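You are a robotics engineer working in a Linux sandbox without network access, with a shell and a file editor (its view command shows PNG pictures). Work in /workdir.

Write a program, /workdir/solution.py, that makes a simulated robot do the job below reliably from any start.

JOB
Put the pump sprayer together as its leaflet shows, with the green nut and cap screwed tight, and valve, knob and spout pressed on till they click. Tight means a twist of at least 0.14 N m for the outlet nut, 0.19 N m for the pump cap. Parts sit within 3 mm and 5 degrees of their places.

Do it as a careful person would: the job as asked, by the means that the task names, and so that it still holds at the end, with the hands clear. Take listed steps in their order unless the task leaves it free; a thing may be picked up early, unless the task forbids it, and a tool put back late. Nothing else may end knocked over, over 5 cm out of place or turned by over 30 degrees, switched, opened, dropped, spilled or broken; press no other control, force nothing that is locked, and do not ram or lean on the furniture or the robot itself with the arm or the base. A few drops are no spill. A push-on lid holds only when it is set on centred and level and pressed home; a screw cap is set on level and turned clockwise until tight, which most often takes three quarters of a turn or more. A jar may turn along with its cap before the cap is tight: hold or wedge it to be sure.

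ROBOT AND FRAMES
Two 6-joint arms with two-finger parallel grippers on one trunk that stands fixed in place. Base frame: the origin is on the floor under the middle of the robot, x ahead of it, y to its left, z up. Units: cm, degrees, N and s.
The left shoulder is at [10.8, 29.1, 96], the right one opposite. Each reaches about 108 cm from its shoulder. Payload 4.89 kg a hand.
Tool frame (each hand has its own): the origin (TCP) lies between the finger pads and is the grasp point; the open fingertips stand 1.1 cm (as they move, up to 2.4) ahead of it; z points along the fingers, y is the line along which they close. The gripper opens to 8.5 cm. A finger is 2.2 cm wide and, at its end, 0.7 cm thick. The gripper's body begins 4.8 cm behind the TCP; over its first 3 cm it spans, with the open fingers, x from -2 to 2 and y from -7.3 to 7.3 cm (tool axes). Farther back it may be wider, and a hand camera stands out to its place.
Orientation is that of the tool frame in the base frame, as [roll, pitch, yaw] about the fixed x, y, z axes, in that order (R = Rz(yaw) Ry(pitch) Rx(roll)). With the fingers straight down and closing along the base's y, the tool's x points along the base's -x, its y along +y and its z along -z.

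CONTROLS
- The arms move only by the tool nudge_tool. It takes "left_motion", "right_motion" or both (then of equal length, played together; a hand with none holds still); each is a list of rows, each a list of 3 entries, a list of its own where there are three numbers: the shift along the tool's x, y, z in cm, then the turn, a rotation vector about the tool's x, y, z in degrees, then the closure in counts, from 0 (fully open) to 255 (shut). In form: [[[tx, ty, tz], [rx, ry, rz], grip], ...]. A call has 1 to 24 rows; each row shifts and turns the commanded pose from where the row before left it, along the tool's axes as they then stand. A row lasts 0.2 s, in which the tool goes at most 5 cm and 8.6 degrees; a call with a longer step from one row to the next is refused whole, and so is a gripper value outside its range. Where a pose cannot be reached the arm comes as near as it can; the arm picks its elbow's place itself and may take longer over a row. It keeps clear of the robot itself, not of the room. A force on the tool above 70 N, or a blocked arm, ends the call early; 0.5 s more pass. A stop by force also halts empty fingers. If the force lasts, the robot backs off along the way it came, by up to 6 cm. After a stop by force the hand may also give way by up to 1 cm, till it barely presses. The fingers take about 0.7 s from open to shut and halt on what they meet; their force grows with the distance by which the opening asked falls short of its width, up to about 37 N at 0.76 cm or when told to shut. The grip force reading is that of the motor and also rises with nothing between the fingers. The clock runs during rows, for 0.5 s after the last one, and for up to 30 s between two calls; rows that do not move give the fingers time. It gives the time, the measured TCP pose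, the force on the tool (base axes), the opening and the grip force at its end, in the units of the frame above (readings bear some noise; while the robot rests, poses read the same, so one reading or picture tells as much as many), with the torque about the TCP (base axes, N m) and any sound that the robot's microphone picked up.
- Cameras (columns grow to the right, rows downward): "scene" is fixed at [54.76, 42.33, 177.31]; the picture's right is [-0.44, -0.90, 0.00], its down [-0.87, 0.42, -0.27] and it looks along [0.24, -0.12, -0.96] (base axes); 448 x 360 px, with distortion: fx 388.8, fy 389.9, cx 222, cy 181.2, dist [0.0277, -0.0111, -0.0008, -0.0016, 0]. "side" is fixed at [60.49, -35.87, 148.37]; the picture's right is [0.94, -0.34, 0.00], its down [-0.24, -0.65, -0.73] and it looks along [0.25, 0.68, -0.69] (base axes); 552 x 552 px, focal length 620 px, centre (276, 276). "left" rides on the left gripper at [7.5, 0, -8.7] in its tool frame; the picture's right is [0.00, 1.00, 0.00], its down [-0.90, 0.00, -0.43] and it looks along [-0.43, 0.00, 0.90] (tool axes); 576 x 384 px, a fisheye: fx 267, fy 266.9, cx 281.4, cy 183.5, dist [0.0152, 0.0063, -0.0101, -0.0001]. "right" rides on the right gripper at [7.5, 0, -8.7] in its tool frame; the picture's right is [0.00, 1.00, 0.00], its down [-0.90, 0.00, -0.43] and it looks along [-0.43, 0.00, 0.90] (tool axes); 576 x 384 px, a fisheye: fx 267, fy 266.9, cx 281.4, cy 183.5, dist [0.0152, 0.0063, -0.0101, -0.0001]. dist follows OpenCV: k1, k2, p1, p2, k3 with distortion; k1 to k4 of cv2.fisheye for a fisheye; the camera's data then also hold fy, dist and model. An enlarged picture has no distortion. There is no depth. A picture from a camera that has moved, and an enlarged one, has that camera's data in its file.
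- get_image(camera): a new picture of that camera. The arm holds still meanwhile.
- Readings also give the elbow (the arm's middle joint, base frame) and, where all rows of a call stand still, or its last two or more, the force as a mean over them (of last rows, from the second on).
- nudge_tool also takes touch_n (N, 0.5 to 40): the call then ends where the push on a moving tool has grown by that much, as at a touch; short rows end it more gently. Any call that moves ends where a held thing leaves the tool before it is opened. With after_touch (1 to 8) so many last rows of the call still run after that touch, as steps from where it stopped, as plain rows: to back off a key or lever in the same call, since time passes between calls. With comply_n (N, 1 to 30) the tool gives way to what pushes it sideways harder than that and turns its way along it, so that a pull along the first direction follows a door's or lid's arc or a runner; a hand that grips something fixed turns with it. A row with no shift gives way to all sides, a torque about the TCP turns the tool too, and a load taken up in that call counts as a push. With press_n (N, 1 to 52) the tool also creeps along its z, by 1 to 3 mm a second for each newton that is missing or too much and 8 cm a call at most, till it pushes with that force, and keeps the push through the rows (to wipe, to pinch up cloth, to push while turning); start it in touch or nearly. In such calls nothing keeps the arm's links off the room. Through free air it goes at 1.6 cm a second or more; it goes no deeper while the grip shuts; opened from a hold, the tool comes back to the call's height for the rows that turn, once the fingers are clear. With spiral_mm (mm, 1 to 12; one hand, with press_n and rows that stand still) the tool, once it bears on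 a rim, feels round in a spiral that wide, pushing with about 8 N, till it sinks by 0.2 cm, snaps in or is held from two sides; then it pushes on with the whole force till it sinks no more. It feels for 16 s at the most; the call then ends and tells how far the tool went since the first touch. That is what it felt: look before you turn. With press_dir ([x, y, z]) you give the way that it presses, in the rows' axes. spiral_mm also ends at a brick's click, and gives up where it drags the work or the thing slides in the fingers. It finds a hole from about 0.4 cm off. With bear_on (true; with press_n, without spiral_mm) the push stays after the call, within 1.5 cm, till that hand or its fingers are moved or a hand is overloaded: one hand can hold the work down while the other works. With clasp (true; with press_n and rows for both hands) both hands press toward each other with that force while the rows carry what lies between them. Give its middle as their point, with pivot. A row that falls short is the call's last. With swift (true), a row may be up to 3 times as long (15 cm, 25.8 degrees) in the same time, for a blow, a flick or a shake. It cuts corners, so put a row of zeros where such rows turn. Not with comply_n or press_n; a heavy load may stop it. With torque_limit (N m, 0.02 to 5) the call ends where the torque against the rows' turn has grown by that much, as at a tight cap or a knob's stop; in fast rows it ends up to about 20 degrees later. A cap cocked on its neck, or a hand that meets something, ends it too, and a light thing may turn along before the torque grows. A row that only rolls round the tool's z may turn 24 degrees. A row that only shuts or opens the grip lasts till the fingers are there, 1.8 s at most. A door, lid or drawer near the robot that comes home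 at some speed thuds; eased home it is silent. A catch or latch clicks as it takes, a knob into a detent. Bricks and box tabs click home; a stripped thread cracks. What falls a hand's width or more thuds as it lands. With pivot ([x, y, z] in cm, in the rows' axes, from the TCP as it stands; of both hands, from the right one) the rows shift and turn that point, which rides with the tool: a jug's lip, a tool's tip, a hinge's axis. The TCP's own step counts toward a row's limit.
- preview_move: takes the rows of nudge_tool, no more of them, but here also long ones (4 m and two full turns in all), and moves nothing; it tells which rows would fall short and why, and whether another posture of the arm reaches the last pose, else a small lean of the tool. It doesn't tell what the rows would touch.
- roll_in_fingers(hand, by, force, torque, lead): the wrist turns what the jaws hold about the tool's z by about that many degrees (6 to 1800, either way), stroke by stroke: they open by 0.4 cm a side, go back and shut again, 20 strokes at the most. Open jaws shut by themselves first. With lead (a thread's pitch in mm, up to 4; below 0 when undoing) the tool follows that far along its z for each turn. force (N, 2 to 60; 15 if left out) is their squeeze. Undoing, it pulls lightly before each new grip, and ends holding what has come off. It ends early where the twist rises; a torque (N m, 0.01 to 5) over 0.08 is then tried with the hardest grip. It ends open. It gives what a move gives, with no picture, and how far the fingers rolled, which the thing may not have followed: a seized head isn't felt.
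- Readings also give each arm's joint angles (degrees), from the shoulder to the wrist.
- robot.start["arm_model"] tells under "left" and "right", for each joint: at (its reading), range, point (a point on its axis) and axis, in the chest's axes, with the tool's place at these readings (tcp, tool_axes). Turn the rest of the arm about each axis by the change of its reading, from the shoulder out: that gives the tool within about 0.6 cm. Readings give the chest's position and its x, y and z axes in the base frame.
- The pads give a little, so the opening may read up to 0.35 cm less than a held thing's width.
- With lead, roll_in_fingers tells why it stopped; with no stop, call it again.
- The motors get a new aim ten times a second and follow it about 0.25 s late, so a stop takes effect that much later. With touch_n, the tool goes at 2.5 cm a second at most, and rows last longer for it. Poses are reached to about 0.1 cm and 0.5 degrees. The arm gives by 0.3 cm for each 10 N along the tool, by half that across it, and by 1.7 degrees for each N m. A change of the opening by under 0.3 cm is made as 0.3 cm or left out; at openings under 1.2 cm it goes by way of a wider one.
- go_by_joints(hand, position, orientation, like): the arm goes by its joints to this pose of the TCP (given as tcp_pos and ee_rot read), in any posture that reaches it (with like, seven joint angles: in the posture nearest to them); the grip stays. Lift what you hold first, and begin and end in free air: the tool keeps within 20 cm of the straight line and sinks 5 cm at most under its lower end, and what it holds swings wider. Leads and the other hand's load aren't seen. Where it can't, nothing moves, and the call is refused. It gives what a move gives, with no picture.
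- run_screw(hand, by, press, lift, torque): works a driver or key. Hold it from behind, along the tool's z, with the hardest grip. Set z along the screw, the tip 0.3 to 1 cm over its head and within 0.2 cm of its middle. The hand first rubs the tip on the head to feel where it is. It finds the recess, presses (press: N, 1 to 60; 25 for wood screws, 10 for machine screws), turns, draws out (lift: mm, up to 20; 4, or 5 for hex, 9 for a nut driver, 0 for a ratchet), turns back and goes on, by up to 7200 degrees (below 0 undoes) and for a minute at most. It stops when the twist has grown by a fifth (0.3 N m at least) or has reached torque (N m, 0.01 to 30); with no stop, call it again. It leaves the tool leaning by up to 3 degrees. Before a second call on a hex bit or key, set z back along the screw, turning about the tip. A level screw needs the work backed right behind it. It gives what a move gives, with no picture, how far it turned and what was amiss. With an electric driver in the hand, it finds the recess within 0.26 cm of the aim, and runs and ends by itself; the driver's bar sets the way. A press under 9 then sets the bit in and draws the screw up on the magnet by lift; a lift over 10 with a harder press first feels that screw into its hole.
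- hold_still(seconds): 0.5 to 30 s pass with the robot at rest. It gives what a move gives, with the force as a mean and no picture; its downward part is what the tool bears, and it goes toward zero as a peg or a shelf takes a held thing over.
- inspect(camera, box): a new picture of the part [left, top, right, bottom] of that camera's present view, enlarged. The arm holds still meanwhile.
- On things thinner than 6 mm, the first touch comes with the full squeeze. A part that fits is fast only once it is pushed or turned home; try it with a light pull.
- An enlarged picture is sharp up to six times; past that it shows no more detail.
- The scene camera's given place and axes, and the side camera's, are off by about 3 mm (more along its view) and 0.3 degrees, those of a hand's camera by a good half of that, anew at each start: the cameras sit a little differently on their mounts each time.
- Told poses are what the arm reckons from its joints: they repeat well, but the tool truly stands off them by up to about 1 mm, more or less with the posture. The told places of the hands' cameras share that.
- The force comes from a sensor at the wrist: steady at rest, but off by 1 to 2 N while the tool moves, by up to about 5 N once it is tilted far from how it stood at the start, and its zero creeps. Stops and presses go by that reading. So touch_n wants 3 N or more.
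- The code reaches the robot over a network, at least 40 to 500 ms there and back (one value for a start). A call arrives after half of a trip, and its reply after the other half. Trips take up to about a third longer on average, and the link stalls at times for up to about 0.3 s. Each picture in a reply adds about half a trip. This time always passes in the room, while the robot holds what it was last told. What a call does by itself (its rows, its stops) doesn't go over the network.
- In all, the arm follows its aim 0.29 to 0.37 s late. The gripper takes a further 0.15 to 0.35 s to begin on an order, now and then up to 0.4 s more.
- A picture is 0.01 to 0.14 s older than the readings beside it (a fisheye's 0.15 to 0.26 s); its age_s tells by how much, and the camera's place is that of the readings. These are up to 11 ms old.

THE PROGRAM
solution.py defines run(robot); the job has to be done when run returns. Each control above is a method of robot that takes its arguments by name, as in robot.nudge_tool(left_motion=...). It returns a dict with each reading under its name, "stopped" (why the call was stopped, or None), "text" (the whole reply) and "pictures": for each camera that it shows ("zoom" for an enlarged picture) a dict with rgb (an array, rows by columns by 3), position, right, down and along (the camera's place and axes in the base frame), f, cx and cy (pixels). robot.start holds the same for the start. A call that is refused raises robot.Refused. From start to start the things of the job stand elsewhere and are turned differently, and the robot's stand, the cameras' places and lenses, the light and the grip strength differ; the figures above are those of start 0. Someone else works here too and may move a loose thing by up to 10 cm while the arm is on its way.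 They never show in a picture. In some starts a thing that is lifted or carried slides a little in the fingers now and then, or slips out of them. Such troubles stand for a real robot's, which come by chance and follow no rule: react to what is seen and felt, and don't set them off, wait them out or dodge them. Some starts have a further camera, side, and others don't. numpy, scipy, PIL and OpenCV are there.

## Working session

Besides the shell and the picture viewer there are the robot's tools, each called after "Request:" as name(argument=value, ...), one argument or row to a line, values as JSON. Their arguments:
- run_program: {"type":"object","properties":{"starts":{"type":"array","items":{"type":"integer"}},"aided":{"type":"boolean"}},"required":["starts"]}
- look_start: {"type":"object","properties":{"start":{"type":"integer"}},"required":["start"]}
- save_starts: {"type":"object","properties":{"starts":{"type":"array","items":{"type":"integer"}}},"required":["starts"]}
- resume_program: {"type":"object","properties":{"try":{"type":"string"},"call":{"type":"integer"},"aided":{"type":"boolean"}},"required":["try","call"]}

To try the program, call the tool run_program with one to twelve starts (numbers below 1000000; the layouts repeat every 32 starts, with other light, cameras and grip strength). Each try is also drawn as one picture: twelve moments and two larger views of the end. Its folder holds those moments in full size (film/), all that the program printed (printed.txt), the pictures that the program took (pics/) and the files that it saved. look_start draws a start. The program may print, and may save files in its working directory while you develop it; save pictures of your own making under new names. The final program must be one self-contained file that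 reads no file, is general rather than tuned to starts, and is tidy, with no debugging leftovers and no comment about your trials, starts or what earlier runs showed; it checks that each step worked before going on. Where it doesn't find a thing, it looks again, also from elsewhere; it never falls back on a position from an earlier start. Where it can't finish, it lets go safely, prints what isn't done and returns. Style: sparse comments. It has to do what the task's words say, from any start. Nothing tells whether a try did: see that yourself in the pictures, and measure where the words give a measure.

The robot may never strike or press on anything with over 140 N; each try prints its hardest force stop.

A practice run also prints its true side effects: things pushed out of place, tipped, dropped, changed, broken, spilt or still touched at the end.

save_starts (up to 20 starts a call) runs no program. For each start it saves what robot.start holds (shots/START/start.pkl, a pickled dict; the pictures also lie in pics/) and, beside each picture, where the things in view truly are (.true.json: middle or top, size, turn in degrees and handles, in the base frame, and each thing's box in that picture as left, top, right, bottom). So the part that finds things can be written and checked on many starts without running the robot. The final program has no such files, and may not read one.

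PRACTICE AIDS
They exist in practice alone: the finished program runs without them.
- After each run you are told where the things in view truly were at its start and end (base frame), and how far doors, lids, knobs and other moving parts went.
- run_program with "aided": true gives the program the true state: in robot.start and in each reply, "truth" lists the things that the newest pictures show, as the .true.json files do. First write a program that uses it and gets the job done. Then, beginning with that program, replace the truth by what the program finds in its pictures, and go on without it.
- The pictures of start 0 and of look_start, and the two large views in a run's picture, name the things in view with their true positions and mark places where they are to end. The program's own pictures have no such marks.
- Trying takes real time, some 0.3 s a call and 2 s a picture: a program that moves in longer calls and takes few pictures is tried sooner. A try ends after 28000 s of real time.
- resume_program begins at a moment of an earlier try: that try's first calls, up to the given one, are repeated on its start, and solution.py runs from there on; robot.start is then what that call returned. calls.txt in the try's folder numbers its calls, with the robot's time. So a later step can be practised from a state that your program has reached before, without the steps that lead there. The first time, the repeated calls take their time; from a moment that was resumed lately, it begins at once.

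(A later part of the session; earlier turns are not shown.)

```bash
cd /workdir && cat src/05_scene.py src/06_eyes.py
```

```text
# ---------------------------------------------------------------- where things are

PARTS = ('tube', 'nut', 'valve', 'ring', 'barrel', 'plunger', 'cap', 'knob', 'spout')
# the slants of its axis at which a part can lie on the table
LYING = {'tube': [87], 'nut': [90, 98], 'valve': [90, 103.5], 'barrel': [86.7], 'plunger': [92.5],
         'cap': [90], 'knob': [68, 90], 'spout': [90]}
UPSIDE_DOWN = ('nut', 'valve', 'barrel', 'cap', 'knob')
HOLES = {'tube': TUBE_HOLE @ shift(0, 0, 1.2), 'plunger': PLUNGER_HOLE @ shift(0, 0, 1.2)}
HOLDERS = {'spout': ('rest', shift(0, 0, 1.0)), **{name: ('block', hole) for name, hole in HOLES.items()}}
BLOB_CUES = {'tube': 'blue', 'nut': 'green', 'valve': 'red', 'ring': 'orange', 'cap': 'green',
             'knob': 'yellow', 'spout': 'brass', 'block': 'wood', 'rest': 'wood'}
FLAT = (2, 2, 0.01, 0.01, 0.01, 10)
# scores of a fit: good enough to go by, and too good to look for a better one
SURE, CLEAR = 0.52, 0.66


def resting(name, pose):
    """The pose shifted so that the part rests on the table with its middle over the origin."""
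    middle = apply(pose, SHAPES[name].middle)
    return shift(-middle[0], -middle[1], TABLE_Z - apply(pose, SHAPES[name].corners)[:, 2].min()) @ pose


def on_side(name, slants, step):
    return [turn(Z, yaw) @ turn(Y, slant) @ turn(Z, roll) for yaw in range(0, 360, step)
            for slant in slants for roll in ((82, -82) if name == 'spout' else (0,))]


@functools.lru_cache(None)
def stances(name, step, has_fallen):
    """The ways in which a thing is laid out on the table, or else those in which it may have fallen."""
    lies = name in ('nut', 'valve', 'spout')
    poses = on_side(name, LYING[name], step) if name in LYING and lies != has_fallen else []
    if has_fallen:
        poses += [turn(X, 180)] * (name in UPSIDE_DOWN)
    elif name not in ('tube', 'spout'):
        poses += [turn(Z, yaw) for yaw in range(0, 360, step if name in ('tank', 'block') else 360)]
    return [resting(name, pose) for pose in poses]


@functools.lru_cache(None)
def tumbles(name):
    """Poses of a part that touches the table and is turned every way."""
    poses = []
    for slant in range(0, 91 if name == 'ring' else 181, 15):
        count = round(23 * np.sin(np.radians(slant))) + 1
        poses += [turn(Z, 360 * i / count) @ turn(Y, slant) @ turn(Z, roll) for i in range(count)
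                  for roll in range(0, 360, 24 if name == 'spout' else 360)]
    return [resting(name, pose) for pose in poses]


class Scene:
    """The last known pose of each thing. A part that has a seat on a thing goes with it."""

    def __init__(self):
        self.poses, self.seats, self.last_seen = {}, {}, {}

    def put(self, name, pose):
        self.poses[name] = pose
        self.poses.update({part: pose @ self.seats[part][1] for part in self.riders(name)})

    def correct(self, name, pose):
        """Takes a finer pose of a thing; a small error in it is one that all things share."""
        error = pose[:3, 3] - self.poses[name][:3, 3]
        if norm(error) < 1.3:
            self.poses = {thing: shift(error) @ old for thing, old in self.poses.items()}
        self.put(name, pose)

    def seat(self, name, base, seat):
        self.seats[name] = base, seat
        self.poses[name] = self.poses[base] @ seat

    def lose(self, name, last_seen):
        self.last_seen[name] = last_seen * [1, 1, 0] + TABLE_Z * Z
        self.poses.pop(name, None)
        self.seats.pop(name, None)

    def discover(self, name, pose):
        """Takes note of a thing on the table; the block comes with the parts that stand in it."""
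        is_new = name not in self.poses
        self.seats.pop(name, None)
        self.put(name, pose)
        for part in HOLES if is_new and name == 'block' else ():
            self.seat(part, name, HOLES[part])

    def riders(self, name):
        return [part for part, (base, _) in self.seats.items() if base == name]

    def loose(self):
        return [part for part in PARTS if part in self.poses and part not in self.seats]

    def is_covered(self, name):
        """Whether another part lies on top of this one."""
        skin, middle = apply(self.poses[name], SHAPES[name].skin(0.5)), self.middle(name)
        return any(Shape().add(SHAPES[part], self.poses[part]).crossed(middle + 99 * Z, skin, -0.2).any()
                   for part in self.loose() if self.middle(part)[2] > middle[2])

    def whole(self, name):
        """The shape of a thing with the parts on it."""
        shape = Shape().add(SHAPES[name])
        for part in self.riders(name):
            shape.add(SHAPES[part], self.seats[part][1])
        return shape

    def screen(self, view, name):
        """Tells a view what may hide a thing; a loose part can't borrow the edges of other things."""
        view.things = self.shape(skip=('table', name, *self.riders(name)))
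        view.margin = 0.25 if name in PARTS and name not in self.seats else -0.03

    def highest(self, names=None, skip=()):
        names = names or set(self.poses) - {'table', 'leaflet', *skip}
        return max(apply(self.poses[name], SHAPES[name].corners)[:, 2].max() for name in names)

    def middle(self, name):
        return apply(self.poses[name], SHAPES[name].middle)

    def shape(self, skip=()):
        shape = Shape()
        for name, pose in self.poses.items():
            if name not in skip:
                shape.add(SHAPES[name], pose)
        return shape

    def clearance(self, points, radii=0.0, skip=()):
        """The distance from each ball to the nearest thing, up to 4 cm."""
        flat = points.reshape(-1, 3)
        radii = np.broadcast_to(radii, points.shape[:-1]).ravel()
        best = np.full(len(flat), 4.0)
        for name, pose in self.poses.items():
            if name not in skip:
                offset = flat - self.middle(name)
                reach = 999 if name == 'table' else 1.3 * SHAPES[name].extent + 4 + radii
                close = np.flatnonzero(np.einsum('ij,ij->i', offset, offset) < reach ** 2)
                gaps = SHAPES[name].gap(apply(inv(pose), flat[close])) - radii[close]
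                best[close] = np.minimum(best[close], gaps)
        return best.reshape(points.shape[:-1])

    def table_points(self, step, border=0.0):
        xs, ys = (np.linspace(border - h, h - border, round(2 * (h - border) / step) + 1)
                  for h in TABLE_HALF)
        return apply(self.poses['table'], [(x, y, 0) for x in xs for y in ys])

    def over_table(self, points, border=0.0):
        local = apply(inv(self.poses['table']), points)
        return (np.abs(local[..., :2]) < np.subtract(TABLE_HALF, border)).all(-1)

    def white(self, view):
        """The colour cast of a camera, from the well-lit part of the grey table."""
        points = self.table_points(1.5, 2)
        colours = view.sample(view.project(points[view.shows(points)])[None])[0]
        colours = colours[colours.mean(1) > np.percentile(colours.mean(1), 40)]
        colour = np.median(colours, 0)
        return colour / colour.mean()

    def find_table(self, view):
        """Finds the table and the leaflet, which stands at its back."""
        ahead = view.on_plane(view.size / 2, TABLE_Z)
        guesses = [standing(*ahead[:2], yaw) for yaw in range(0, 180, 3)]
        table = locate(view, SHAPES['table'], guesses, 45, FLAT).pose
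        if table is None:
            return False
        options = []
        for quarter in range(4):
            pose = table @ turn(Z, 90 * quarter)
            if angle(pose[:3, 0], pose[:3, 3] * [1, 1, 0]) < 75:
                guesses = [pose @ standing(8, y, yaw, 0) for y in (-10, 10) for yaw in range(-16, 17, 4)]
                options.append((locate(view, SHAPES['leaflet'], guesses, 14, FLAT), pose))
        leaflet, table = max(options, key=lambda option: option[0].score)
        table = locate(view, SHAPES['table'], [table @ turn(Z, yaw) for yaw in (-2, 0, 2)], 3, FLAT)
        if min(table.score, leaflet.score) < 0.25:
            return False
        self.poses.update(table=table.pose, leaflet=leaflet.pose)
        return True

    def blobs(self, view, name, least):
        """Points on the table, block or tank with a thing's colour, each with the height of what bears it."""
        own = BLOB_CUES[name]
        mask = (cue_map(own, cv2.GaussianBlur(view.rgb, (0, 0), 1.2))[..., 0] > 0.4).astype(np.uint8)
        for cue, points in view.things.hulls:
            if cue in COLOURS and abs(COLOURS[cue][0] - COLOURS[own][0]) < 8:
                pixels = np.clip(view.project(points), -4000, 4000).astype(np.int32)
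                cv2.fillConvexPoly(mask, cv2.convexHull(pixels), 0)
        mask = cv2.morphologyEx(mask, cv2.MORPH_OPEN, np.ones((3, 3)))
        _, _, stats, centres = cv2.connectedComponentsWithStats(mask)
        over, spots = 5 if name == 'block' else 1.3, []
        for i in 1 + np.argsort(-stats[1:, cv2.CC_STAT_AREA])[:60]:
            for top in (0, 7.5, 10.4) if name in PARTS else (0,):
                point = view.on_plane(centres[i], TABLE_Z + top + over)[None]
                borne = view.things.gap(point - 1.2 * over * Z) < 0.5 if top else self.over_table(point, -2)
                hidden = view.things.crossed(view.eye, point, -0.4) | view.robot.crossed(view.eye, point)
                if borne & ~hidden and stats[i, cv2.CC_STAT_AREA] > least * view.scale(point[0]) ** 2:
                    spots.append((point[0], top))
        return spots[:14]

    def spacing(self, name, pose):
        """How far a thing at that pose is from all others; below zero within them."""
        skin = apply(pose, SHAPES[name].skin(0.15 * SHAPES[name].extent))
        return self.clearance(skin, skip=('table', name, *self.riders(name))).min()

    def judge(self, name, fit, doubt, must_lean=False):
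        """Lowers the score of a fit by the doubt, and further where a thing could hardly be so."""
        if not fit.score or not self.over_table(apply(fit.pose, SHAPES[name].middle)):
            return NO_FIT
        spacing = self.spacing(name, fit.pose)
        sunk = TABLE_Z - apply(fit.pose, SHAPES[name].corners)[:, 2].min()
        doubt += ramp(max(-spacing, sunk), 0.3, 1.6) ** 2 + 0.15 * (must_lean and spacing > 0.6)
        return Fit(fit.pose, max(fit.score - doubt, 0))

    def search(self, view, name, any_way=False):
        """The best fit of a thing anywhere on the table; a part may also have fallen or lean on things."""
        self.screen(view, name)
        shape, patch = self.whole(name), SHAPES[name].coloured(BLOB_CUES.get(name))
        anchor = (patch.min(0) + patch.max(0)) / 2
        size = norm(patch - anchor, axis=1).max()
        if name in BLOB_CUES:
            spots = self.blobs(view, name, min(0.7, 0.3 * size ** 2))
            spread = 0.7 + (1.3 if name == 'tube' else 0.65) * size
        else:
            spots, spread = [(point + 2 * Z, 0) for point in self.table_points(2 * size, size)], 1.25 * size

        def at(poses, point, top):
            anchors = [apply(pose, anchor) for pose in poses]
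            return [shift(view.on_plane(view.project(point), own[2] + top) - own) @ pose
                    for pose, own in zip(poses, anchors)]

        best, leads = NO_FIT, []
        for has_fallen in {False, any_way}:
            rough = [(locate(view, shape, at(stances(name, 15, has_fallen), *spot), spread, FLAT), spot)
                     for spot in spots if stances(name, 15, has_fallen)]
            leads += rough
            for fit, (_, top) in sorted(rough, key=lambda item: -item[0].score)[:3]:
                if fit.score > 0.3:
                    guesses = at(stances(name, 5, has_fallen), apply(fit.pose, anchor), top)
                    fit = locate(view, shape, guesses, 0.6 * size, FLAT)
                    best = best_of([best, self.judge(name, fit, 0.03 * has_fallen)])
        for _, spot in sorted(leads, key=lambda item: -item[0].score)[:2] if any_way and name in PARTS else ():
            if best.score < SURE or best.score < CLEAR and self.spacing(name, best.pose) < 0.8:
                fit = locate_freely(view, shape, at(tumbles(name), *spot), spread)
                best = best_of([best, self.judge(name, fit, 0.04, must_lean=True)])
        return best


# ---------------------------------------------------------------- cameras

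class Overhead:
    """The scene camera, enlarged tile by tile."""

    def __init__(self, robot, arms):
        self.robot, self.arms, self.white = robot, arms, 1.0
        self.size = np.array(robot.start['pictures']['scene']['rgb'].shape[1::-1])

    def picture(self):
        tile, tiles = np.round(self.size / 2.8), []
        for cell in sorted(itertools.product((0, 0.5, 1), repeat=2), key=lambda c: -c.count(0.5)):
            corner = np.round((self.size - tile) * cell)
            box = np.r_[corner, corner + tile].astype(int).tolist()
            tiles.append(self.robot.inspect(camera='scene', box=box)['pictures']['zoom'])
        return stitch(tiles)

    def view(self, picture=None):
        view = View(picture or self.picture(), self.white)
        for arm in self.arms:
            view.robot.add(arm.shape())
        return view


class HandCamera:
    def __init__(self, robot, arm):
        self.robot, self.arm = robot, arm
        self.white, self.mount = 1.0, np.zeros(6)
        lens = robot.start['pictures'][arm.side]
        self.focal, self.centre = lens['f'], np.array([lens['cx'], lens['cy']])
        self.size = np.array(lens['rgb'].shape[1::-1])

    def view(self, points, border=12):
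        """A view of these points, as large as it can be."""
        self.arm.settle()
        local = apply(inv(self.arm.pose @ CAMERA), points)
        off_axis = np.radians(angle(local, Z))[:, None]
        pixels = np.clip(self.centre + self.focal * off_axis * unit(local[:, :2]), 0, self.size)
        half = np.clip(np.ptp(pixels, axis=0).max() / 2 + border, 50, self.size[1] / 2)
        middle = np.clip((pixels.min(0) + pixels.max(0)) / 2, half, self.size - half)
        box = np.r_[middle - half, middle + half].astype(int).tolist()
        picture = self.robot.inspect(camera=self.arm.side, box=box)['pictures']['zoom']
        view = View(picture, self.white, self.mount)
        view.robot = self.arm.hand_shape()
        return view

    def calibrate(self, sightings, tank):
        """Solves for the camera's mount and the tank's pose from fits in several views."""
        marks = np.vstack([circle(5.6, 10.4, 6), circle(1.6, 13, 4), circle(6.2, 5, 3),
                           apply(OUTLET, circle(0.5, 12, 3)), apply(VALVE_BOSS, circle(0.5, 12, 3))])
        seen = [view.project(apply(pose, marks)) for view, pose in sightings]
        spread = np.r_[[0.3] * 3, [0.3] * 3, 9, 9, 90, [0.03] * 3 * len(sightings)]

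        def placed(unknown):
            return shift(*unknown[6:8], 0) @ tank @ turn(Z, unknown[8])

        def misses(unknown):
            parts = [unknown / spread]
            for (view, _), pixels, slip in zip(sightings, seen, unknown[9:].reshape(-1, 3)):
                view.pose = shift(slip) @ view.told @ twist(unknown[:6])
                parts.append((view.project(apply(placed(unknown), marks)) - pixels).ravel())
            return np.concatenate(parts)

        unknown = least_squares(misses, np.zeros(len(spread)), x_scale=spread, loss='soft_l1').x
        self.mount = unknown[:6]
        return placed(unknown), np.sqrt(np.mean(misses(unknown)[len(spread):] ** 2))
```

```bash
cd /workdir && cat src/07_hand.py
```

```text
# ---------------------------------------------------------------- handling

# The fingers aim at the point of the part's axis at that height and reach past it. The hand
# leans from the axis by one of the slants and is turned about it by one of the yaws. It may
# stand aside to pinch a wall, or be rolled to take the part by its ends.
AROUND = range(0, 360, 5)
Grip = namedtuple('Grip', 'width height reach slants yaws aside roll', defaults=[AROUND, 0, 0])
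Plan = namedtuple('Plan', 'cost tool width')
# Poses for a part in the frame of a thing, with the cost of going on from each.
Goals = namedtuple('Goals', 'base poses costs')
NO_PLAN = Plan(np.inf, None, 0)
STAND_OFF, LEEWAY = 6.0, 1.0
# costs for a grip that turns the part as it may, and for a pose with hardly any room
CLUMSY, CRAMPED = 9.0, 20.0
FACES = {'tank': circle(6.3, 10.4), 'rest': circle(3.3, 0)}


@functools.lru_cache(None)
def spins(yaws):
    return np.array([turn(Z, yaw) for yaw in yaws])


def pinches(grip, slant, part):
    """The poses of the tool for a grip, as far as they point down and stay off the table."""
    tip = fingertip(grip.width)
    tools = (part @ spins(grip.yaws) @ shift(0, 0, grip.height) @ turn(Y, 180 + slant)
             @ turn(Z, grip.roll) @ shift(0, grip.aside, grip.reach - tip))
    tools = tools[workable(tools)]
    ends = list(itertools.product((-1.1, 1.1), (-grip.width / 2 - 1.2, grip.width / 2 + 1.2), [tip]))
    too_low = np.maximum(TABLE_Z + 0.15 - apply_each(tools, np.array(ends))[..., 2].min(1), 0)
    tools[:, :3, 3] += tools[:, :3, 2] * (too_low / tools[:, 2, 2])[:, None]
    return tools[too_low < 1.2]


def grasps(name, part, grips):
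    """Sets of tool poses that hold a part alike, each with the grip's width and a cost."""
    if name != 'spout' and angle(part[:3, 2], Z) % 170 > 20:
        part = frame(part[:3, 3], part[:3, 2], Z)
    for rank, grip in enumerate(grips):
        for slant in sorted({*grip.slants, *np.negative(grip.slants)}, key=abs):
            for yaws in zip(grip.yaws) if name == 'spout' else [grip.yaws]:
                yield pinches(grip._replace(yaws=yaws), slant, part), grip.width, rank + end_on(slant)


def clamps(name, part):
    """As grasps, but across the part however it lies: at its middle, or toward the end of a long one."""
    shape = SHAPES[name]
    skin = apply(part, shape.skin(0.4))
    for along, yaw in itertools.product((0, -3, 3) if shape.extent > 5 else (0,), range(0, 180, 10)):
        point, across = apply(part, shape.middle + along * Z), level(yaw + 90)
        between = skin[np.abs((skin - point) @ level(yaw)) < 1.5] - point
        low, high = np.percentile(between @ across, (0, 100))
        if high - low + LEEWAY < FULL_GAP:
            grip = Grip(high - low, 0, 0.6, range(-55, 56, 5), (yaw, yaw + 180))
            centre = shift(point + across * (low + high) / 2)
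            tools = np.concatenate([pinches(grip, slant, centre) for slant in grip.slants])
            yield tools, grip.width, CLUMSY + grip.width / 4 + abs(along) / 3


def workable(tools):
    return (tools[:, 2, 2] < -0.53) & (np.abs(tools[:, 2, 1]) < 0.3)


def awkward(tools):
    lean = angle(tools[:, :3, 2], -Z) / 45
    return (lean + lean ** 2) / 2 + 4 * np.abs(tools[:, 2, 1])


def end_on(slant):
    """A cost for a grip in which the hand's camera looks along the part's axis."""
    return ramp(abs((slant - 28 + 90) % 180 - 90), 30, 10)


class Hand:
    """The working arm with its camera: it plans its ways, looks, picks up and sets down."""

    def __init__(self, robot, arm, scene):
        self.arm, self.scene, self.camera = arm, scene, HandCamera(robot, arm)
        self.held, self.hold, self.width = None, HOME, 0.0
        self.misses = []

    @property
    def foot(self):
        return (self.arm.pose @ self.hold)[:3, 3]

    def room(self, tools, gap, skip=()):
        """For each pose of the tool, the clearance of fingers, hand and arm beyond their margins."""
        fingers, palm = (apply_each(tools, points) for points in hand_points(round(gap, 1)))
        free = self.scene.clearance
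        room = np.min([free(fingers, skip=(*skip, 'table')).min(1) - 0.1,
                       free(palm, skip=skip).min(1) - 0.5,
                       free(*self.arm.balls(tools), skip=skip).min(1) - 0.8], axis=0)
        return np.where(fingers[..., 2].min(1) > TABLE_Z + 0.06, room, -1.0)

    def cheapest(self, tools, gap, name, extra=0.0, rise=2.0, back=STAND_OFF, bound=np.inf):
        """The best of these poses to work at, coming along the fingers or from above, with its cost."""
        best = Plan(bound, None, gap)
        if not len(tools):
            return NO_PLAN
        stages = np.array([tools, tools @ shift(0, 0, -back), shift(0, 0, rise) @ tools])
        costs = self.arm.strain(stages).reshape(3, -1).mean(0) + self.effort(tools) + extra
        for batch in np.split(np.argsort(costs), range(12, len(tools), 40)):
            room = np.full(len(batch), 4.0)
            for stage in stages:
                able = (costs[batch] < best.cost) & (room > -0.3)
                if able.any():
                    room[able] = np.minimum(room[able], self.room(stage[batch[able]], gap, (name,)))
            total = costs[batch] + 2 * ramp(room, 2, 0) ** 2 + CRAMPED * (room < 0) * (1 - room)
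            total[room <= -0.3] = np.inf
            if total.min() < best.cost:
                best = Plan(total.min(), tools[batch[total.argmin()]], gap)
        return NO_PLAN if best.tool is None else best

    def effort(self, tools):
        """A small cost for being far from the present pose."""
        rolls = self.arm.posture(tools).roll - self.arm.posture(self.arm.aim).roll
        return (norm(tools[:, :3, 3] - self.arm.aim[:3, 3], axis=1) / 100 + np.abs(rolls) / 300
                + angle(tools[:, :3, 2], self.arm.aim[:3, 2]) / 200)

    def shortfall(self, path):
        """By how much a way lacks clearance; less is asked of it near its ends."""
        poses = np.array([self.arm.aim, *through([self.arm.aim, *path], 2.3)])
        if not np.isfinite(self.arm.strain(poses[1:])).all():
            return np.inf
        room = self.room(poses, self.arm.gap, (self.held,))
        if self.held:
            load = apply_each(poses @ self.hold, SHAPES[self.held].skin(1.0))
            room = np.minimum(room, self.scene.clearance(load, skip=(self.held,)).min(1))
        tips = poses[:, :3, 3]
        asked = np.minimum(room[0] + 0.15 * norm(tips - tips[0], axis=1),
                           room[-1] + 0.15 * norm(tips - tips[-1], axis=1))
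        return (np.minimum(asked - 0.05, 1.6) - room).max()

    def ways(self, goal):
        """Ways to a pose, best first: low with a part in the hand, else over all things on the table."""
        arm, start = self.arm, self.arm.aim
        if self.held or distance(start, goal) < 7:
            yield arm.glide(start, goal)
        ends = np.vstack([Z * fingertip(0), apply(self.hold, SHAPES[self.held].corners) if self.held else Z])
        below = max(-(ends @ pose[2, :3]).min() for pose in (start, goal))
        low = max(start[2, 3], goal[2, 3])
        safe = max(low, self.scene.highest(skip=(self.held,)) + below + 2)
        over = sorted(itertools.product(safe + np.array([0, 4, 9, 15]), (0, 7, 16, 28)), key=sum)
        under = list(itertools.product(np.arange(low, safe, 4), (0, 7)))
        for top, back in under + over if self.held else over + under[::-1]:
            a, b = (arm.drawn_in(pose, top, back) for pose in (start, goal))
            yield straight(start, a) + arm.glide(a, b) + straight(b, goal)
        yield arm.glide(start, goal)

    def travel(self, goal):
        least, best = np.inf, None
        for path in self.ways(goal):
            lack = self.shortfall(path)
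            if lack < least:
                least, best = lack, path
            if lack <= 0:
                break
        if least > 1.0:
            raise NoWay('there is no clear way')
        self.check(self.arm.follow(best))

    def check(self, stopped=None):
        if stopped:
            self.arm.settle()
        name = self.held
        if name and (self.arm.gap < 0.3 or 'left the tool' in str(stopped)):
            self.held = None
            self.scene.lose(name, self.arm.pose[:3, 3])
            raise Trouble(f'the {name} left the fingers')
        if name and abs(self.arm.gap - self.width) > 0.4:
            self.width = self.arm.gap
            raise Trouble(f'the {name} slid in the fingers')
        if stopped:
            raise Trouble(f'the arm was stopped: {stopped}')

    def viewpoint(self, target, away, roll=None):
        """The best pose from which the camera sees a point that far ahead of the fingers."""
        leans = [turn(level(azimuth), lean) for lean in (0, 12, 25, 40, 55)
                 for azimuth in range(0, 360, 30 if lean else 360)]
        tools = [shift(target) @ lean @ turn(Y, 180) @ shift(0, 0, -away) for lean in leans]
        tools = np.array([self.arm.rolled(tool, r) for tool in tools
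                          for r in (range(-120, 121, 40) if roll is None else [roll])])
        hidden = self.scene.shape(skip=('table', self.held)).crossed(target + 3 * Z, (tools @ CAMERA)[:, :3, 3])
        extra = angle(tools[:, :3, 2], -Z) / 25 + 2 * hidden
        best = self.cheapest(tools, self.arm.gap, self.held, extra, 0, 0)
        if best.cost > CRAMPED:
            raise NoWay('there is no place to look from')
        return best.tool

    def view_of(self, *names):
        points = np.vstack([apply(self.scene.poses[name], FACES.get(name, SHAPES[name].corners))
                            for name in names])
        return self.camera.view(np.vstack([points + side for side in (X, -X, Y, -Y)]))

    def calibrate(self):
        """Looks at the tank from several sides, to learn how the camera sits on the hand."""
        scene, sightings = self.scene, []
        self.arm.set_gap(FULL_GAP)
        for roll, away in ((0, 16), (-95, 9), (0, 8), (95, 9)):
            self.travel(self.viewpoint(apply(scene.poses['tank'], (0, 0, 11)), away, roll))
            if not sightings:
                view = self.camera.view(scene.poses['tank'][:3, 3] + circle(30, 0))
                view.things = scene.shape(skip=('table',))
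                self.camera.white = self.camera.white * scene.white(view)
            view = self.camera.view(apply(scene.poses['tank'], circle(7.3, 10.4)))
            scene.screen(view, 'tank')
            guesses = [scene.poses['tank'] @ turn(Z, yaw) for yaw in (-6, -3, 0, 3, 6)]
            fit = locate(view, SHAPES['tank'], guesses, 2.0, (1, 1, 0.5, 0.6, 0.6, 5))
            if fit.score < 0.5:
                raise Trouble('the tank is not where it was')
            sightings.append((view, fit.pose))
        tank, miss = self.camera.calibrate(sightings, scene.poses['tank'])
        if miss > 2.5:
            raise Trouble('the views of the tank disagree')
        scene.correct('tank', tank)

    def best_put(self, name, goals, hold, width, rise=2.0, bound=np.inf):
        """The best pose of the tool that brings a part, so held, to one of the goals."""
        yaws = spins((0,) if name == 'spout' else AROUND[::1 + (len(goals.poses) > 1)])
        tools = (self.scene.poses[goals.base] @ goals.poses[:, None] @ yaws @ inv(hold)).reshape(-1, 4, 4)
        able = workable(tools)
        extra = np.repeat(goals.costs, len(yaws))[able] + awkward(tools[able])
        return self.cheapest(tools[able], width + LEEWAY, name, extra, rise, bound=bound)

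    def shunned(self, tools):
        """A cost for poses like those from which a part was missed before."""
        return sum(3 * (np.abs(tools - miss)[:, :3].max(1) < (0.35, 0.35, 0.35, 1.0)).all(1)
                   for miss in self.misses)

    def plan(self, name, part, choices, goals=None, rise=2.0):
        """The best of the choices to take a part, so that it can go on to one of the goals."""
        best = NO_PLAN
        for tools, width, cost in choices:
            extra = cost + awkward(tools) + self.shunned(tools)
            cost, tool, _ = self.cheapest(tools, width + LEEWAY, name, extra, rise, bound=best.cost)
            if goals and tool is not None:
                cost += self.best_put(name, goals, inv(tool) @ part, width, bound=best.cost - cost).cost
            if cost < best.cost:
                best = Plan(cost, tool, width)
        return best

    def take(self, name, plan, rise, is_exact):
        arm = self.arm
        self.misses.append(plan.tool)
        arm.set_gap(plan.width + LEEWAY)
        self.check(arm.slide(plan.tool @ shift(0, 0, -3.5)))
        if arm.slide(plan.tool, 0.5, touch_n=5):
            arm.settle()
            if distance(arm.pose, plan.tool) > (0.25 if is_exact else 0.9):
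                raise Trouble(f'the fingers met something on their way to the {name}')
            arm.slide(arm.pose @ shift(0, 0, -0.1))
        arm.set_gap(0)
        if arm.gap < 0.35 or is_exact and not -0.45 < arm.gap - plan.width < 0.16:
            self.let_go(max(plan.width, arm.gap))
            raise Trouble(f'the {name} was missed')
        self.misses.pop()
        self.held, self.width = name, arm.gap
        self.scene.seats.pop(name, None)
        self.hold = inv(arm.pose) @ self.scene.poses[name]
        self.hold[1, 3] = (inv(plan.tool) @ self.scene.poses[name])[1, 3]
        self.check(arm.lift(rise))

    def let_go(self, width=None, back=STAND_OFF):
        arm = self.arm
        if self.held:
            self.scene.put(self.held, arm.pose @ self.hold)
        self.held = None
        arm.set_gap((width or self.width) + LEEWAY)
        self.check(arm.slide(arm.aim @ shift(0, 0, -back), 2.0))

    def see_hold(self, view, yaws=(0,)):
        """Measures how the part sits in the fingers, if it can; small slips are the likelier ones."""
        self.check()
        tool, shape = self.arm.pose, SHAPES[self.held]
        view.things = Shape()
        pads, wobble = (0, 0, fingertip(self.width) - 0.7), 3 if self.held in ('ring', 'spout') else 0.7
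        best = NO_FIT
        for slips, spread, doubt in (((0,), 0.25, 0), (range(-30, 31, 3), 1.8, 0.15)):
            guesses = [tool @ turn(Y, slip, pads) @ self.hold @ turn(Z, yaw) for slip in slips for yaw in yaws]
            fit = locate(view, shape, guesses, spread, (0.3, 0.1, 0.15, wobble, 8, wobble), tool[:3, :3], False)
            if fit.score - doubt > best.score:
                best = fit
            if best.score > 0.7:
                break
        is_seen = best.score > (0.45 if self.held == 'spout' else 0.35)
        if is_seen:
            self.hold = inv(tool) @ best.pose
        self.scene.put(self.held, tool @ self.hold)
        return is_seen

    def centre_over(self, point):
        """Shifts the hand till the foot of the held part is at that point."""
        arm = self.arm
        for _ in range(3):
            miss = point - self.foot
            if norm(miss[:2]) < 0.07 and abs(miss[2]) < 0.2:
                break
            self.check(arm.slide(shift(miss) @ arm.aim, 1.5))
            arm.settle()

    def lower(self, depth):
        """Goes straight down by that much, or till it touches; gives the height of the part's foot."""
        self.arm.lift(-depth, 0.45, touch_n=4)
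        self.check()
        return self.foot[2]
```

```bash
cd /workdir && cat src/08_job.py
```

```text
# ---------------------------------------------------------------- fetching

STEEP, SIDEWAYS, ANY = range(0, 51, 5), range(45, 136, 15), [*range(0, 60, 5), *range(60, 136, 15)]
MOUNTING_GRIPS = {
    'tube': [Grip(1.7, 11.3, 0.6, STEEP)],
    'nut': [Grip(2.46, 3.2, 0.7, (0,))],
    'valve': [Grip(2.5, 1.2, 0.7, (0,))],
    'ring': [Grip(0.9, 0.6, 0.27, (0,), aside=2.33)],
    'barrel': [Grip(4.08, 9.5, 0.7, STEEP)],
    'plunger': [Grip(1.2, 12.3, 0.8, STEEP)],
    'cap': [Grip(5.18, 2.6, 0.6, (0,))],
    'knob': [Grip(4.18, 2.15, 0.9, (0,))],
    'spout': [Grip(2.08, 2.6, 0.9, (0,), (0, 180)), Grip(2.08, 2.6, 0.9, (0,), (15, 165, 195, 345))],
}
TURNING_GRIPS = {
    'tube': [Grip(1.7, 11.3, 0.6, ANY)],
    'nut': [Grip(2.9, 1.5, 1.0, ANY), Grip(3.96, 1.98, 0.9, (90,), roll=90)],
    'valve': [Grip(2.5, 1.2, 0.9, ANY), Grip(3.2, 1.6, 0.8, (90,), roll=90)],
    'ring': [Grip(0.9, 0.6, 0.4, (0, 10, 20), aside=2.33), Grip(0.8, 1.7, 1.1, (30, 45, 55), aside=2.4)],
    'barrel': [Grip(3.04, 6.0, 1.0, (55, *SIDEWAYS)), Grip(4.08, 9.5, 0.7, STEEP)],
    'plunger': [Grip(1.2, 7.0, 0.6, SIDEWAYS), Grip(1.2, 12.3, 0.8, ANY)],
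    'cap': [Grip(5.18, 1.7, 0.9, ANY), Grip(3.1, 1.55, -0.5, (90,), roll=90)],
    'knob': [Grip(4.18, 2.15, 0.9, ANY), Grip(3.0, 1.5, 0.5, (90,), roll=90)],
    'spout': [Grip(2.08, 0.67, -0.54, (45,), (90, 270)), Grip(2.08, 1.05, 0.6, (75, 90), (90, 270)),
              Grip(2.08, 2.2, 0, (125, 135, 145), (90, 270))],
}
# to turn the spout while it stands in its rest
REST_GRIPS = [Grip(2.08, 2.9, 0.3, (0, 25, 45), (0, 180))]
THINGS = ('tank', 'block', 'rest', 'cap', 'knob', 'ring', 'nut', 'valve', 'barrel', 'spout')
# in place of goals: a part is only moved into the open
ANYWHERE = ()
PATIENCE = 4000


class Bench:
    """Finds the things on the table, and fetches the parts."""

    def __init__(self, robot):
        self.robot, self.scene = robot, Scene()
        self.arms = [Arm(robot, side) for side in ('left', 'right')]
        self.overhead = Overhead(robot, self.arms)
        self.hand = None

    def survey(self):
        scene = self.scene
        for swing in (0, 25, -15):
            for arm in self.arms:
                arm.follow(arm.glide(arm.aim, arm.tuck(swing)))
            picture = self.overhead.picture()
            if not scene.poses:
                if not scene.find_table(self.overhead.view(picture)):
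                    continue
                self.overhead.white = scene.white(self.overhead.view(picture))
            view = self.overhead.view(picture)
            for name in THINGS:
                if name not in scene.poses:
                    fit = scene.search(view, name, any_way=name == 'spout' or swing != 0)
                    if fit.score > SURE:
                        scene.discover(name, fit.pose)
            if all(name in scene.poses for name in THINGS):
                break
        if 'tank' not in scene.poses:
            raise Trouble('the tank is not to be seen')
        arm = min(self.arms, key=lambda arm: norm(arm.base - scene.middle('tank')))
        self.hand = Hand(self.robot, arm, scene)

    def prepare(self):
        self.survey()
        for attempt in range(4):
            try:
                self.hand.calibrate()
                break
            except Trouble:
                if attempt == 3:
                    raise
                self.find('tank')
        for name in THINGS:
            if name not in self.scene.poses:
                self.find(name)

    def look_around(self, last):
        """Views from here, from over a thing's last place, from above, and of each part of the table."""
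        hand = self.hand
        spots = sorted(self.scene.table_points(19, 14), key=lambda spot: norm(spot - last))
        yield hand.camera.view(last + circle(14, 0))
        for spot in (last, None, *spots):
            with suppress(NoWay):
                hand.travel(hand.arm.tuck() if spot is None else hand.viewpoint(spot, 20))
                yield self.overhead.view() if spot is None else hand.camera.view(spot + circle(16, 0))

    def find(self, name):
        """Looks for a thing that isn't where it was, from one place after another."""
        scene = self.scene
        last = scene.middle(name) if name in scene.poses else scene.last_seen.get(name, scene.middle('table'))
        if name in PARTS and name not in scene.seats:
            scene.lose(name, last)
            holder, seat = HOLDERS.get(name, (None, None))
            if holder in scene.poses and norm(((scene.poses[holder] @ seat)[:3, 3] - last)[:2]) < 5:
                scene.seat(name, holder, seat)
        base = scene.seats.get(name, [None])[0]
        for view in self.look_around(last * [1, 1, 0] + TABLE_Z * Z):
            if base:
                fit = scene.search(view, base)
                if fit.score > SURE:
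                    scene.put(base, fit.pose)
                    if self.sight(name, view):
                        return
            fit = scene.search(view, name, any_way=True)
            if fit.score > SURE:
                scene.discover(name, fit.pose)
                return
        raise Lost(f'the {name} is not to be found')

    def sight(self, name, view=None):
        """Measures a thing's pose from where the hand is; tells whether it was there."""
        scene = self.scene
        view = view or self.hand.view_of(name)
        is_seated = name in scene.seats and self.sight(scene.seats[name][0], view)
        scene.screen(view, name)
        pose, best = scene.poses[name], NO_FIT
        stands, middle = abs(pose[2, 2]) > 0.99, scene.middle(name)
        is_round = stands and name not in ('tank', 'block', 'spout')
        loose = (0.05, 0.5, 0.5) if name in PARTS else (0.01, 0.01, 0.01)
        for yaws, spread, doubt in (((0, -5, 5), 0.15 if is_seated else 1.2, 0), (AROUND, 3.5, 0.05)):
            guesses = [turn(Z, yaw, pose[:3, 3] if stands else middle) @ pose
                       for yaw in ((0,) if is_round else yaws)]
            fit = locate(view, scene.whole(name), guesses, spread,
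                         (spread, spread, *loose, 0.01 if is_round else 7))
            if fit.score - doubt > best.score:
                best = fit
            if best.score > CLEAR and near(best.pose, pose, 1.0, 6):
                break
        if best.score < CLEAR and name in scene.loose():
            fit = scene.search(view, name, any_way=True)
            if fit.score > best.score + 0.02:
                keeps_spin = name != 'spout' and angle(fit.pose[:3, 2], pose[:3, 2]) < 45
                spin = (pose if keeps_spin else fit.pose)[:3, 0]
                best = Fit(frame(fit.pose[:3, 3], fit.pose[:3, 2], spin), fit.score)
        if best.score > SURE:
            scene.put(name, best.pose)
        return best.score > SURE

    def study(self, name):
        """Takes a close look at a part and at the loose parts right beside it."""
        hand, scene = self.hand, self.scene
        group = [part for part in scene.loose() if norm(scene.middle(part) - scene.middle(name)) < 7]
        with suppress(NoWay):
            hand.travel(hand.viewpoint(scene.middle(name), 9))
            group.sort(key=lambda part: -scene.middle(part)[2])
            for part in [part for part in group if not self.sight(part)]:
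                with suppress(Lost):
                    self.find(part)

    def free_spots(self, name):
        scene = self.scene
        spots = scene.table_points(3, 9)
        free = scene.shape(skip=('table', name)).gap(spots + Z) - SHAPES[name].extent
        cost = (np.abs(norm((spots - self.hand.arm.base)[:, :2], axis=1) - 66) / 15
                + norm(spots - scene.middle(name), axis=1) / 40 + 4 * ramp(free, 9, 0) ** 2)
        chosen = []
        for i in np.argsort(cost):
            if free[i] > 2 and all(norm(spots[i] - spot) > 5 for spot in chosen):
                chosen.append(spots[i])
        return [spot * [1, 1, 0] + 0.3 * Z for spot in chosen[:6]]

    def places(self, name, lying, goals=None):
        """Where a part can stand, or lie, so that it is easy to take it on from there."""
        hand, scene = self.hand, self.scene
        if name == 'spout' and not lying:
            return self.places_in_rest(goals)
        poses, grip = [resting(name, HOME)], MOUNTING_GRIPS[name][0]._replace(slants=(0,))
        if lying:
            poses = [resting(name, pose) for pose in on_side(name, [90], 30)]
            grip = (MOUNTING_GRIPS if name in HOLES else TURNING_GRIPS)[name][0]._replace(slants=(45,))
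        spots = self.free_spots(name)
        poses = np.reshape([shift(spot) @ pose for spot in spots for pose in poses], (-1, 4, 4))
        costs = np.array([hand.plan(name, pose, grasps(name, pose, [grip])).cost for pose in poses])
        able = costs < CRAMPED
        return Goals('table', inv(scene.poses['table']) @ poses[able], costs[able])

    def places_in_rest(self, goals):
        """The spout's turns in its rest; it may swing a little as it is let go."""
        costs, seats = [], shift(0, 0, 1.0) @ spins(AROUND[::2])
        for pose in self.scene.poses['rest'] @ seats:
            plans = (self.hand.plan('spout', pose, grasps('spout', pose, grips), aim)
                     for grips, aim in ((MOUNTING_GRIPS['spout'], goals), (REST_GRIPS, None)))
            costs.append(min(next(plans).cost, next(plans).cost + 6, CRAMPED))
        costs = np.mean([np.roll(costs, k) for k in (-2, -1, 0, 1, 2)], axis=0)
        return Goals('rest', shift(0, 0, 0.85) @ seats, (costs - costs.min()) / 1.5)

    def choose(self, name, goals):
        """A plan to take a part to its goals, or else to places on the way, and if its grip is exact."""
        hand, scene = self.hand, self.scene
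        part, base, rise = scene.poses[name], scene.seats.get(name, [None])[0], self.rise(name)
        options, stops = [(NO_PLAN, goals, True)], []
        if goals:
            options = [(hand.plan(name, part, grasps(name, part, MOUNTING_GRIPS[name]), goals, rise), goals, True)]
        grips = REST_GRIPS if base == 'rest' else TURNING_GRIPS[name]
        for lying in [False] * (name not in HOLES) + [True] * (name in LYING):
            if options[-1][0].cost > CRAMPED:
                stops.append(self.places(name, lying, goals))
                options.append((hand.plan(name, part, grasps(name, part, grips), stops[-1], rise), stops[-1], True))
        for places in [*stops, ANYWHERE] if options[-1][0].cost > CRAMPED and not base else ():
            options.append((hand.plan(name, part, clamps(name, part), places), places, False))
        plan, places, is_exact = min(options, key=lambda option: option[0].cost + 3 * (option[1] is not goals)
                                     + CLUMSY * (option[1] is ANYWHERE))
        return plan._replace(cost=plan.cost + CRAMPED * scene.is_covered(name)), places, is_exact

    def blocker(self, name, goals, cost):
        """A later part that had better be moved before another is taken at that cost."""
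        scene, best = self.scene, None
        skin = apply(scene.poses[name], SHAPES[name].skin(1.0))
        gaps = {part: SHAPES[part].gap(apply(inv(scene.poses[part]), skin)).min()
                for part in PARTS[PARTS.index(name) + 1:] if part in scene.poses}
        for part in sorted(gaps, key=gaps.get)[:3]:
            pose = scene.poses.pop(part)
            total = min(self.choose(name, goals)[0].cost, 5 * CRAMPED + gaps[part])
            scene.poses[part] = pose
            if total < cost and gaps[part] < (16 if total < 5 * CRAMPED else 8):
                total += self.choose(part, None)[0].cost
                if total < cost:
                    best, cost = part, total
        return best

    def rise(self, name):
        """How far a part has to be lifted to come free."""
        stands = angle(self.scene.poses[name][:3, 2], Z) < 20
        return 7.5 if stands and name in HOLES else 2.5

    def pick_up(self, name, goals=None):
        """Takes a part; gives its goals, or the places where it has to be set down first."""
        hand, scene, is_studied = self.hand, self.scene, False
        for _ in range(9):
            if hand.arm.reading['t'] > PATIENCE:
                raise Lost('the job takes too long')
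            if name not in scene.poses:
                self.find(name)
            plan, places, is_exact = self.choose(name, goals)
            if (plan.cost > CLUMSY or hand.misses) and not is_studied:
                self.study(name)
                is_studied = True
                continue
            other = goals and plan.cost > CLUMSY and self.blocker(name, goals, plan.cost)
            if other:
                self.set_down(self.pick_up(other))
                continue
            if plan.tool is None:
                raise Trouble(f'there is no room to take the {name}')
            hand.arm.set_gap(plan.width + LEEWAY)
            hand.travel(plan.tool @ shift(0, 0, -STAND_OFF))
            before = scene.poses[name]
            if not self.sight(name):
                self.find(name)
                if near(scene.poses[name], before, 1.0, 360):
                    hand.misses.append(plan.tool)
                continue
            tool = scene.poses[name] @ inv(before) @ plan.tool
            cost = hand.cheapest(tool[None], plan.width + LEEWAY, name, rise=self.rise(name)).cost
            if near(tool, plan.tool, 1.5, 10) and cost < plan.cost + 3:
                hand.take(name, plan._replace(tool=tool), self.rise(name), is_exact)
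                return places
        raise Trouble(f'the {name} cannot be made out')

    def hover(self, goals, height):
        """Holds the part over the best of the goals, and gives that goal's place."""
        hand, scene, name, base = self.hand, self.scene, self.hand.held, goals.base
        for _ in range(5):
            tool = hand.best_put(name, goals, hand.hold, hand.width, height).tool
            if tool is None:
                raise Trouble(f'there is no room to put the {name} there')
            goal = inv(scene.poses[base]) @ tool @ hand.hold
            hand.travel(shift(0, 0, height) @ tool)
            scene.put(name, hand.arm.pose @ hand.hold)
            view = hand.view_of(name, base) if base in FACES else hand.view_of(name)
            if not hand.see_hold(view) and base in FACES:
                raise Trouble(f'the {name} cannot be made out in the fingers')
            if base in FACES and not self.sight(base, view):
                hand.check(hand.arm.slide(hand.arm.aim @ shift(0, 0, -STAND_OFF)))
                scene.put(name, hand.arm.pose @ hand.hold)
                if not self.sight(base):
                    self.find(base)
                    continue
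            goal = scene.poses[base] @ goal
            if near(goal @ inv(hand.hold), tool, 2.5, 5):
                hand.check(hand.arm.slide(shift(0, 0, height) @ goal @ inv(hand.hold)))
                return goal[:3, 3]
        raise Trouble(f'the {name} cannot be lined up')

    def insert(self, goals, mouth):
        """Lowers the held part past a mouth at that height over its goal, and tries around on a rim."""
        hand, scene, base = self.hand, self.scene, goals.base
        top = scene.highest([base, *scene.riders(base)]) - apply(scene.poses[base], goals.poses[0][:3, 3])[2]
        for attempt in range(8):
            goal = self.hover(goals, (mouth if attempt else top) + 1.5)
            aside = 0.17 * level(137 * attempt) * (attempt > 1)
            hand.centre_over(goal + aside + (mouth + 0.4) * Z)
            if hand.lower(mouth + 0.9) < goal[2] + min(0.6 * mouth, 0.4):
                return
            hand.check(hand.arm.lift(0.3))
            left = hand.foot[2] - goal[2]
            if left < mouth - 1:
                hand.centre_over(goal + left * Z)
                if hand.lower(left + 0.5) < goal[2] + 0.4:
                    return
            hand.check(hand.arm.lift(goal[2] + mouth + 1.5 - hand.foot[2]))
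        raise Trouble(f'the {hand.held} does not go in')

    def set_down(self, places):
        hand, scene, name = self.hand, self.scene, self.hand.held
        if places is ANYWHERE:
            self.lay_aside()
        elif places.base == 'rest':
            self.insert(places, 0.55)
            hand.let_go()
            yaw = heading((inv(scene.poses['rest']) @ scene.poses[name])[:3, 0])
            scene.seat(name, 'rest', standing(0, 0, yaw, 1.0))
        else:
            self.hover(places._replace(poses=shift(0, 0, 0.6) @ places.poses), 1.4)
            hand.lower(3.6)
            hand.let_go()

    def fetch(self, name, goals):
        for _ in range(6):
            places = self.pick_up(name, goals)
            if places is goals:
                return
            self.set_down(places)
        raise Trouble(f'the {name} cannot be taken the right way')

    def free_hand(self):
        """Sets down whatever is held, as well as that can be done, and lifts the hand."""
        hand, arm, name = self.hand, self.hand.arm, self.hand.held
        for lying in (False, True, None) if name else ():
            with suppress(Trouble):
                self.scene.put(name, arm.pose @ hand.hold)
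                if lying is None:
                    self.lay_aside()
                elif name in LYING if lying else name not in HOLES:
                    self.set_down(self.places(name, lying))
            if not hand.held:
                return
        arm.ease()
        arm.set_gap(max(arm.gap, hand.width) + LEEWAY)
        hand.held = None
        arm.slide(arm.aim @ shift(0, 0, -STAND_OFF), 2.0)

    def lay_aside(self):
        """Lowers the held part, however it is held, till it meets a free spot of the table."""
        hand, name = self.hand, self.hand.held
        size = 2 * SHAPES[name].extent
        opening, turned = min(size, FULL_GAP - LEEWAY), spins(AROUND[::6]) @ pose_of((0, 0, 0), hand.arm.aim[:3, :3])
        tools = np.concatenate([shift(spot + (TABLE_Z + size / 2 + 2) * Z) @ turned for spot in self.free_spots(name)])
        tool = hand.cheapest(tools, opening + LEEWAY, name).tool
        hand.travel(shift(0, 0, size / 2) @ (tools[0] if tool is None else tool))
        hand.lower(size + 2)
        hand.let_go(opening)
        self.scene.lose(name, hand.arm.pose[:3, 3])
```

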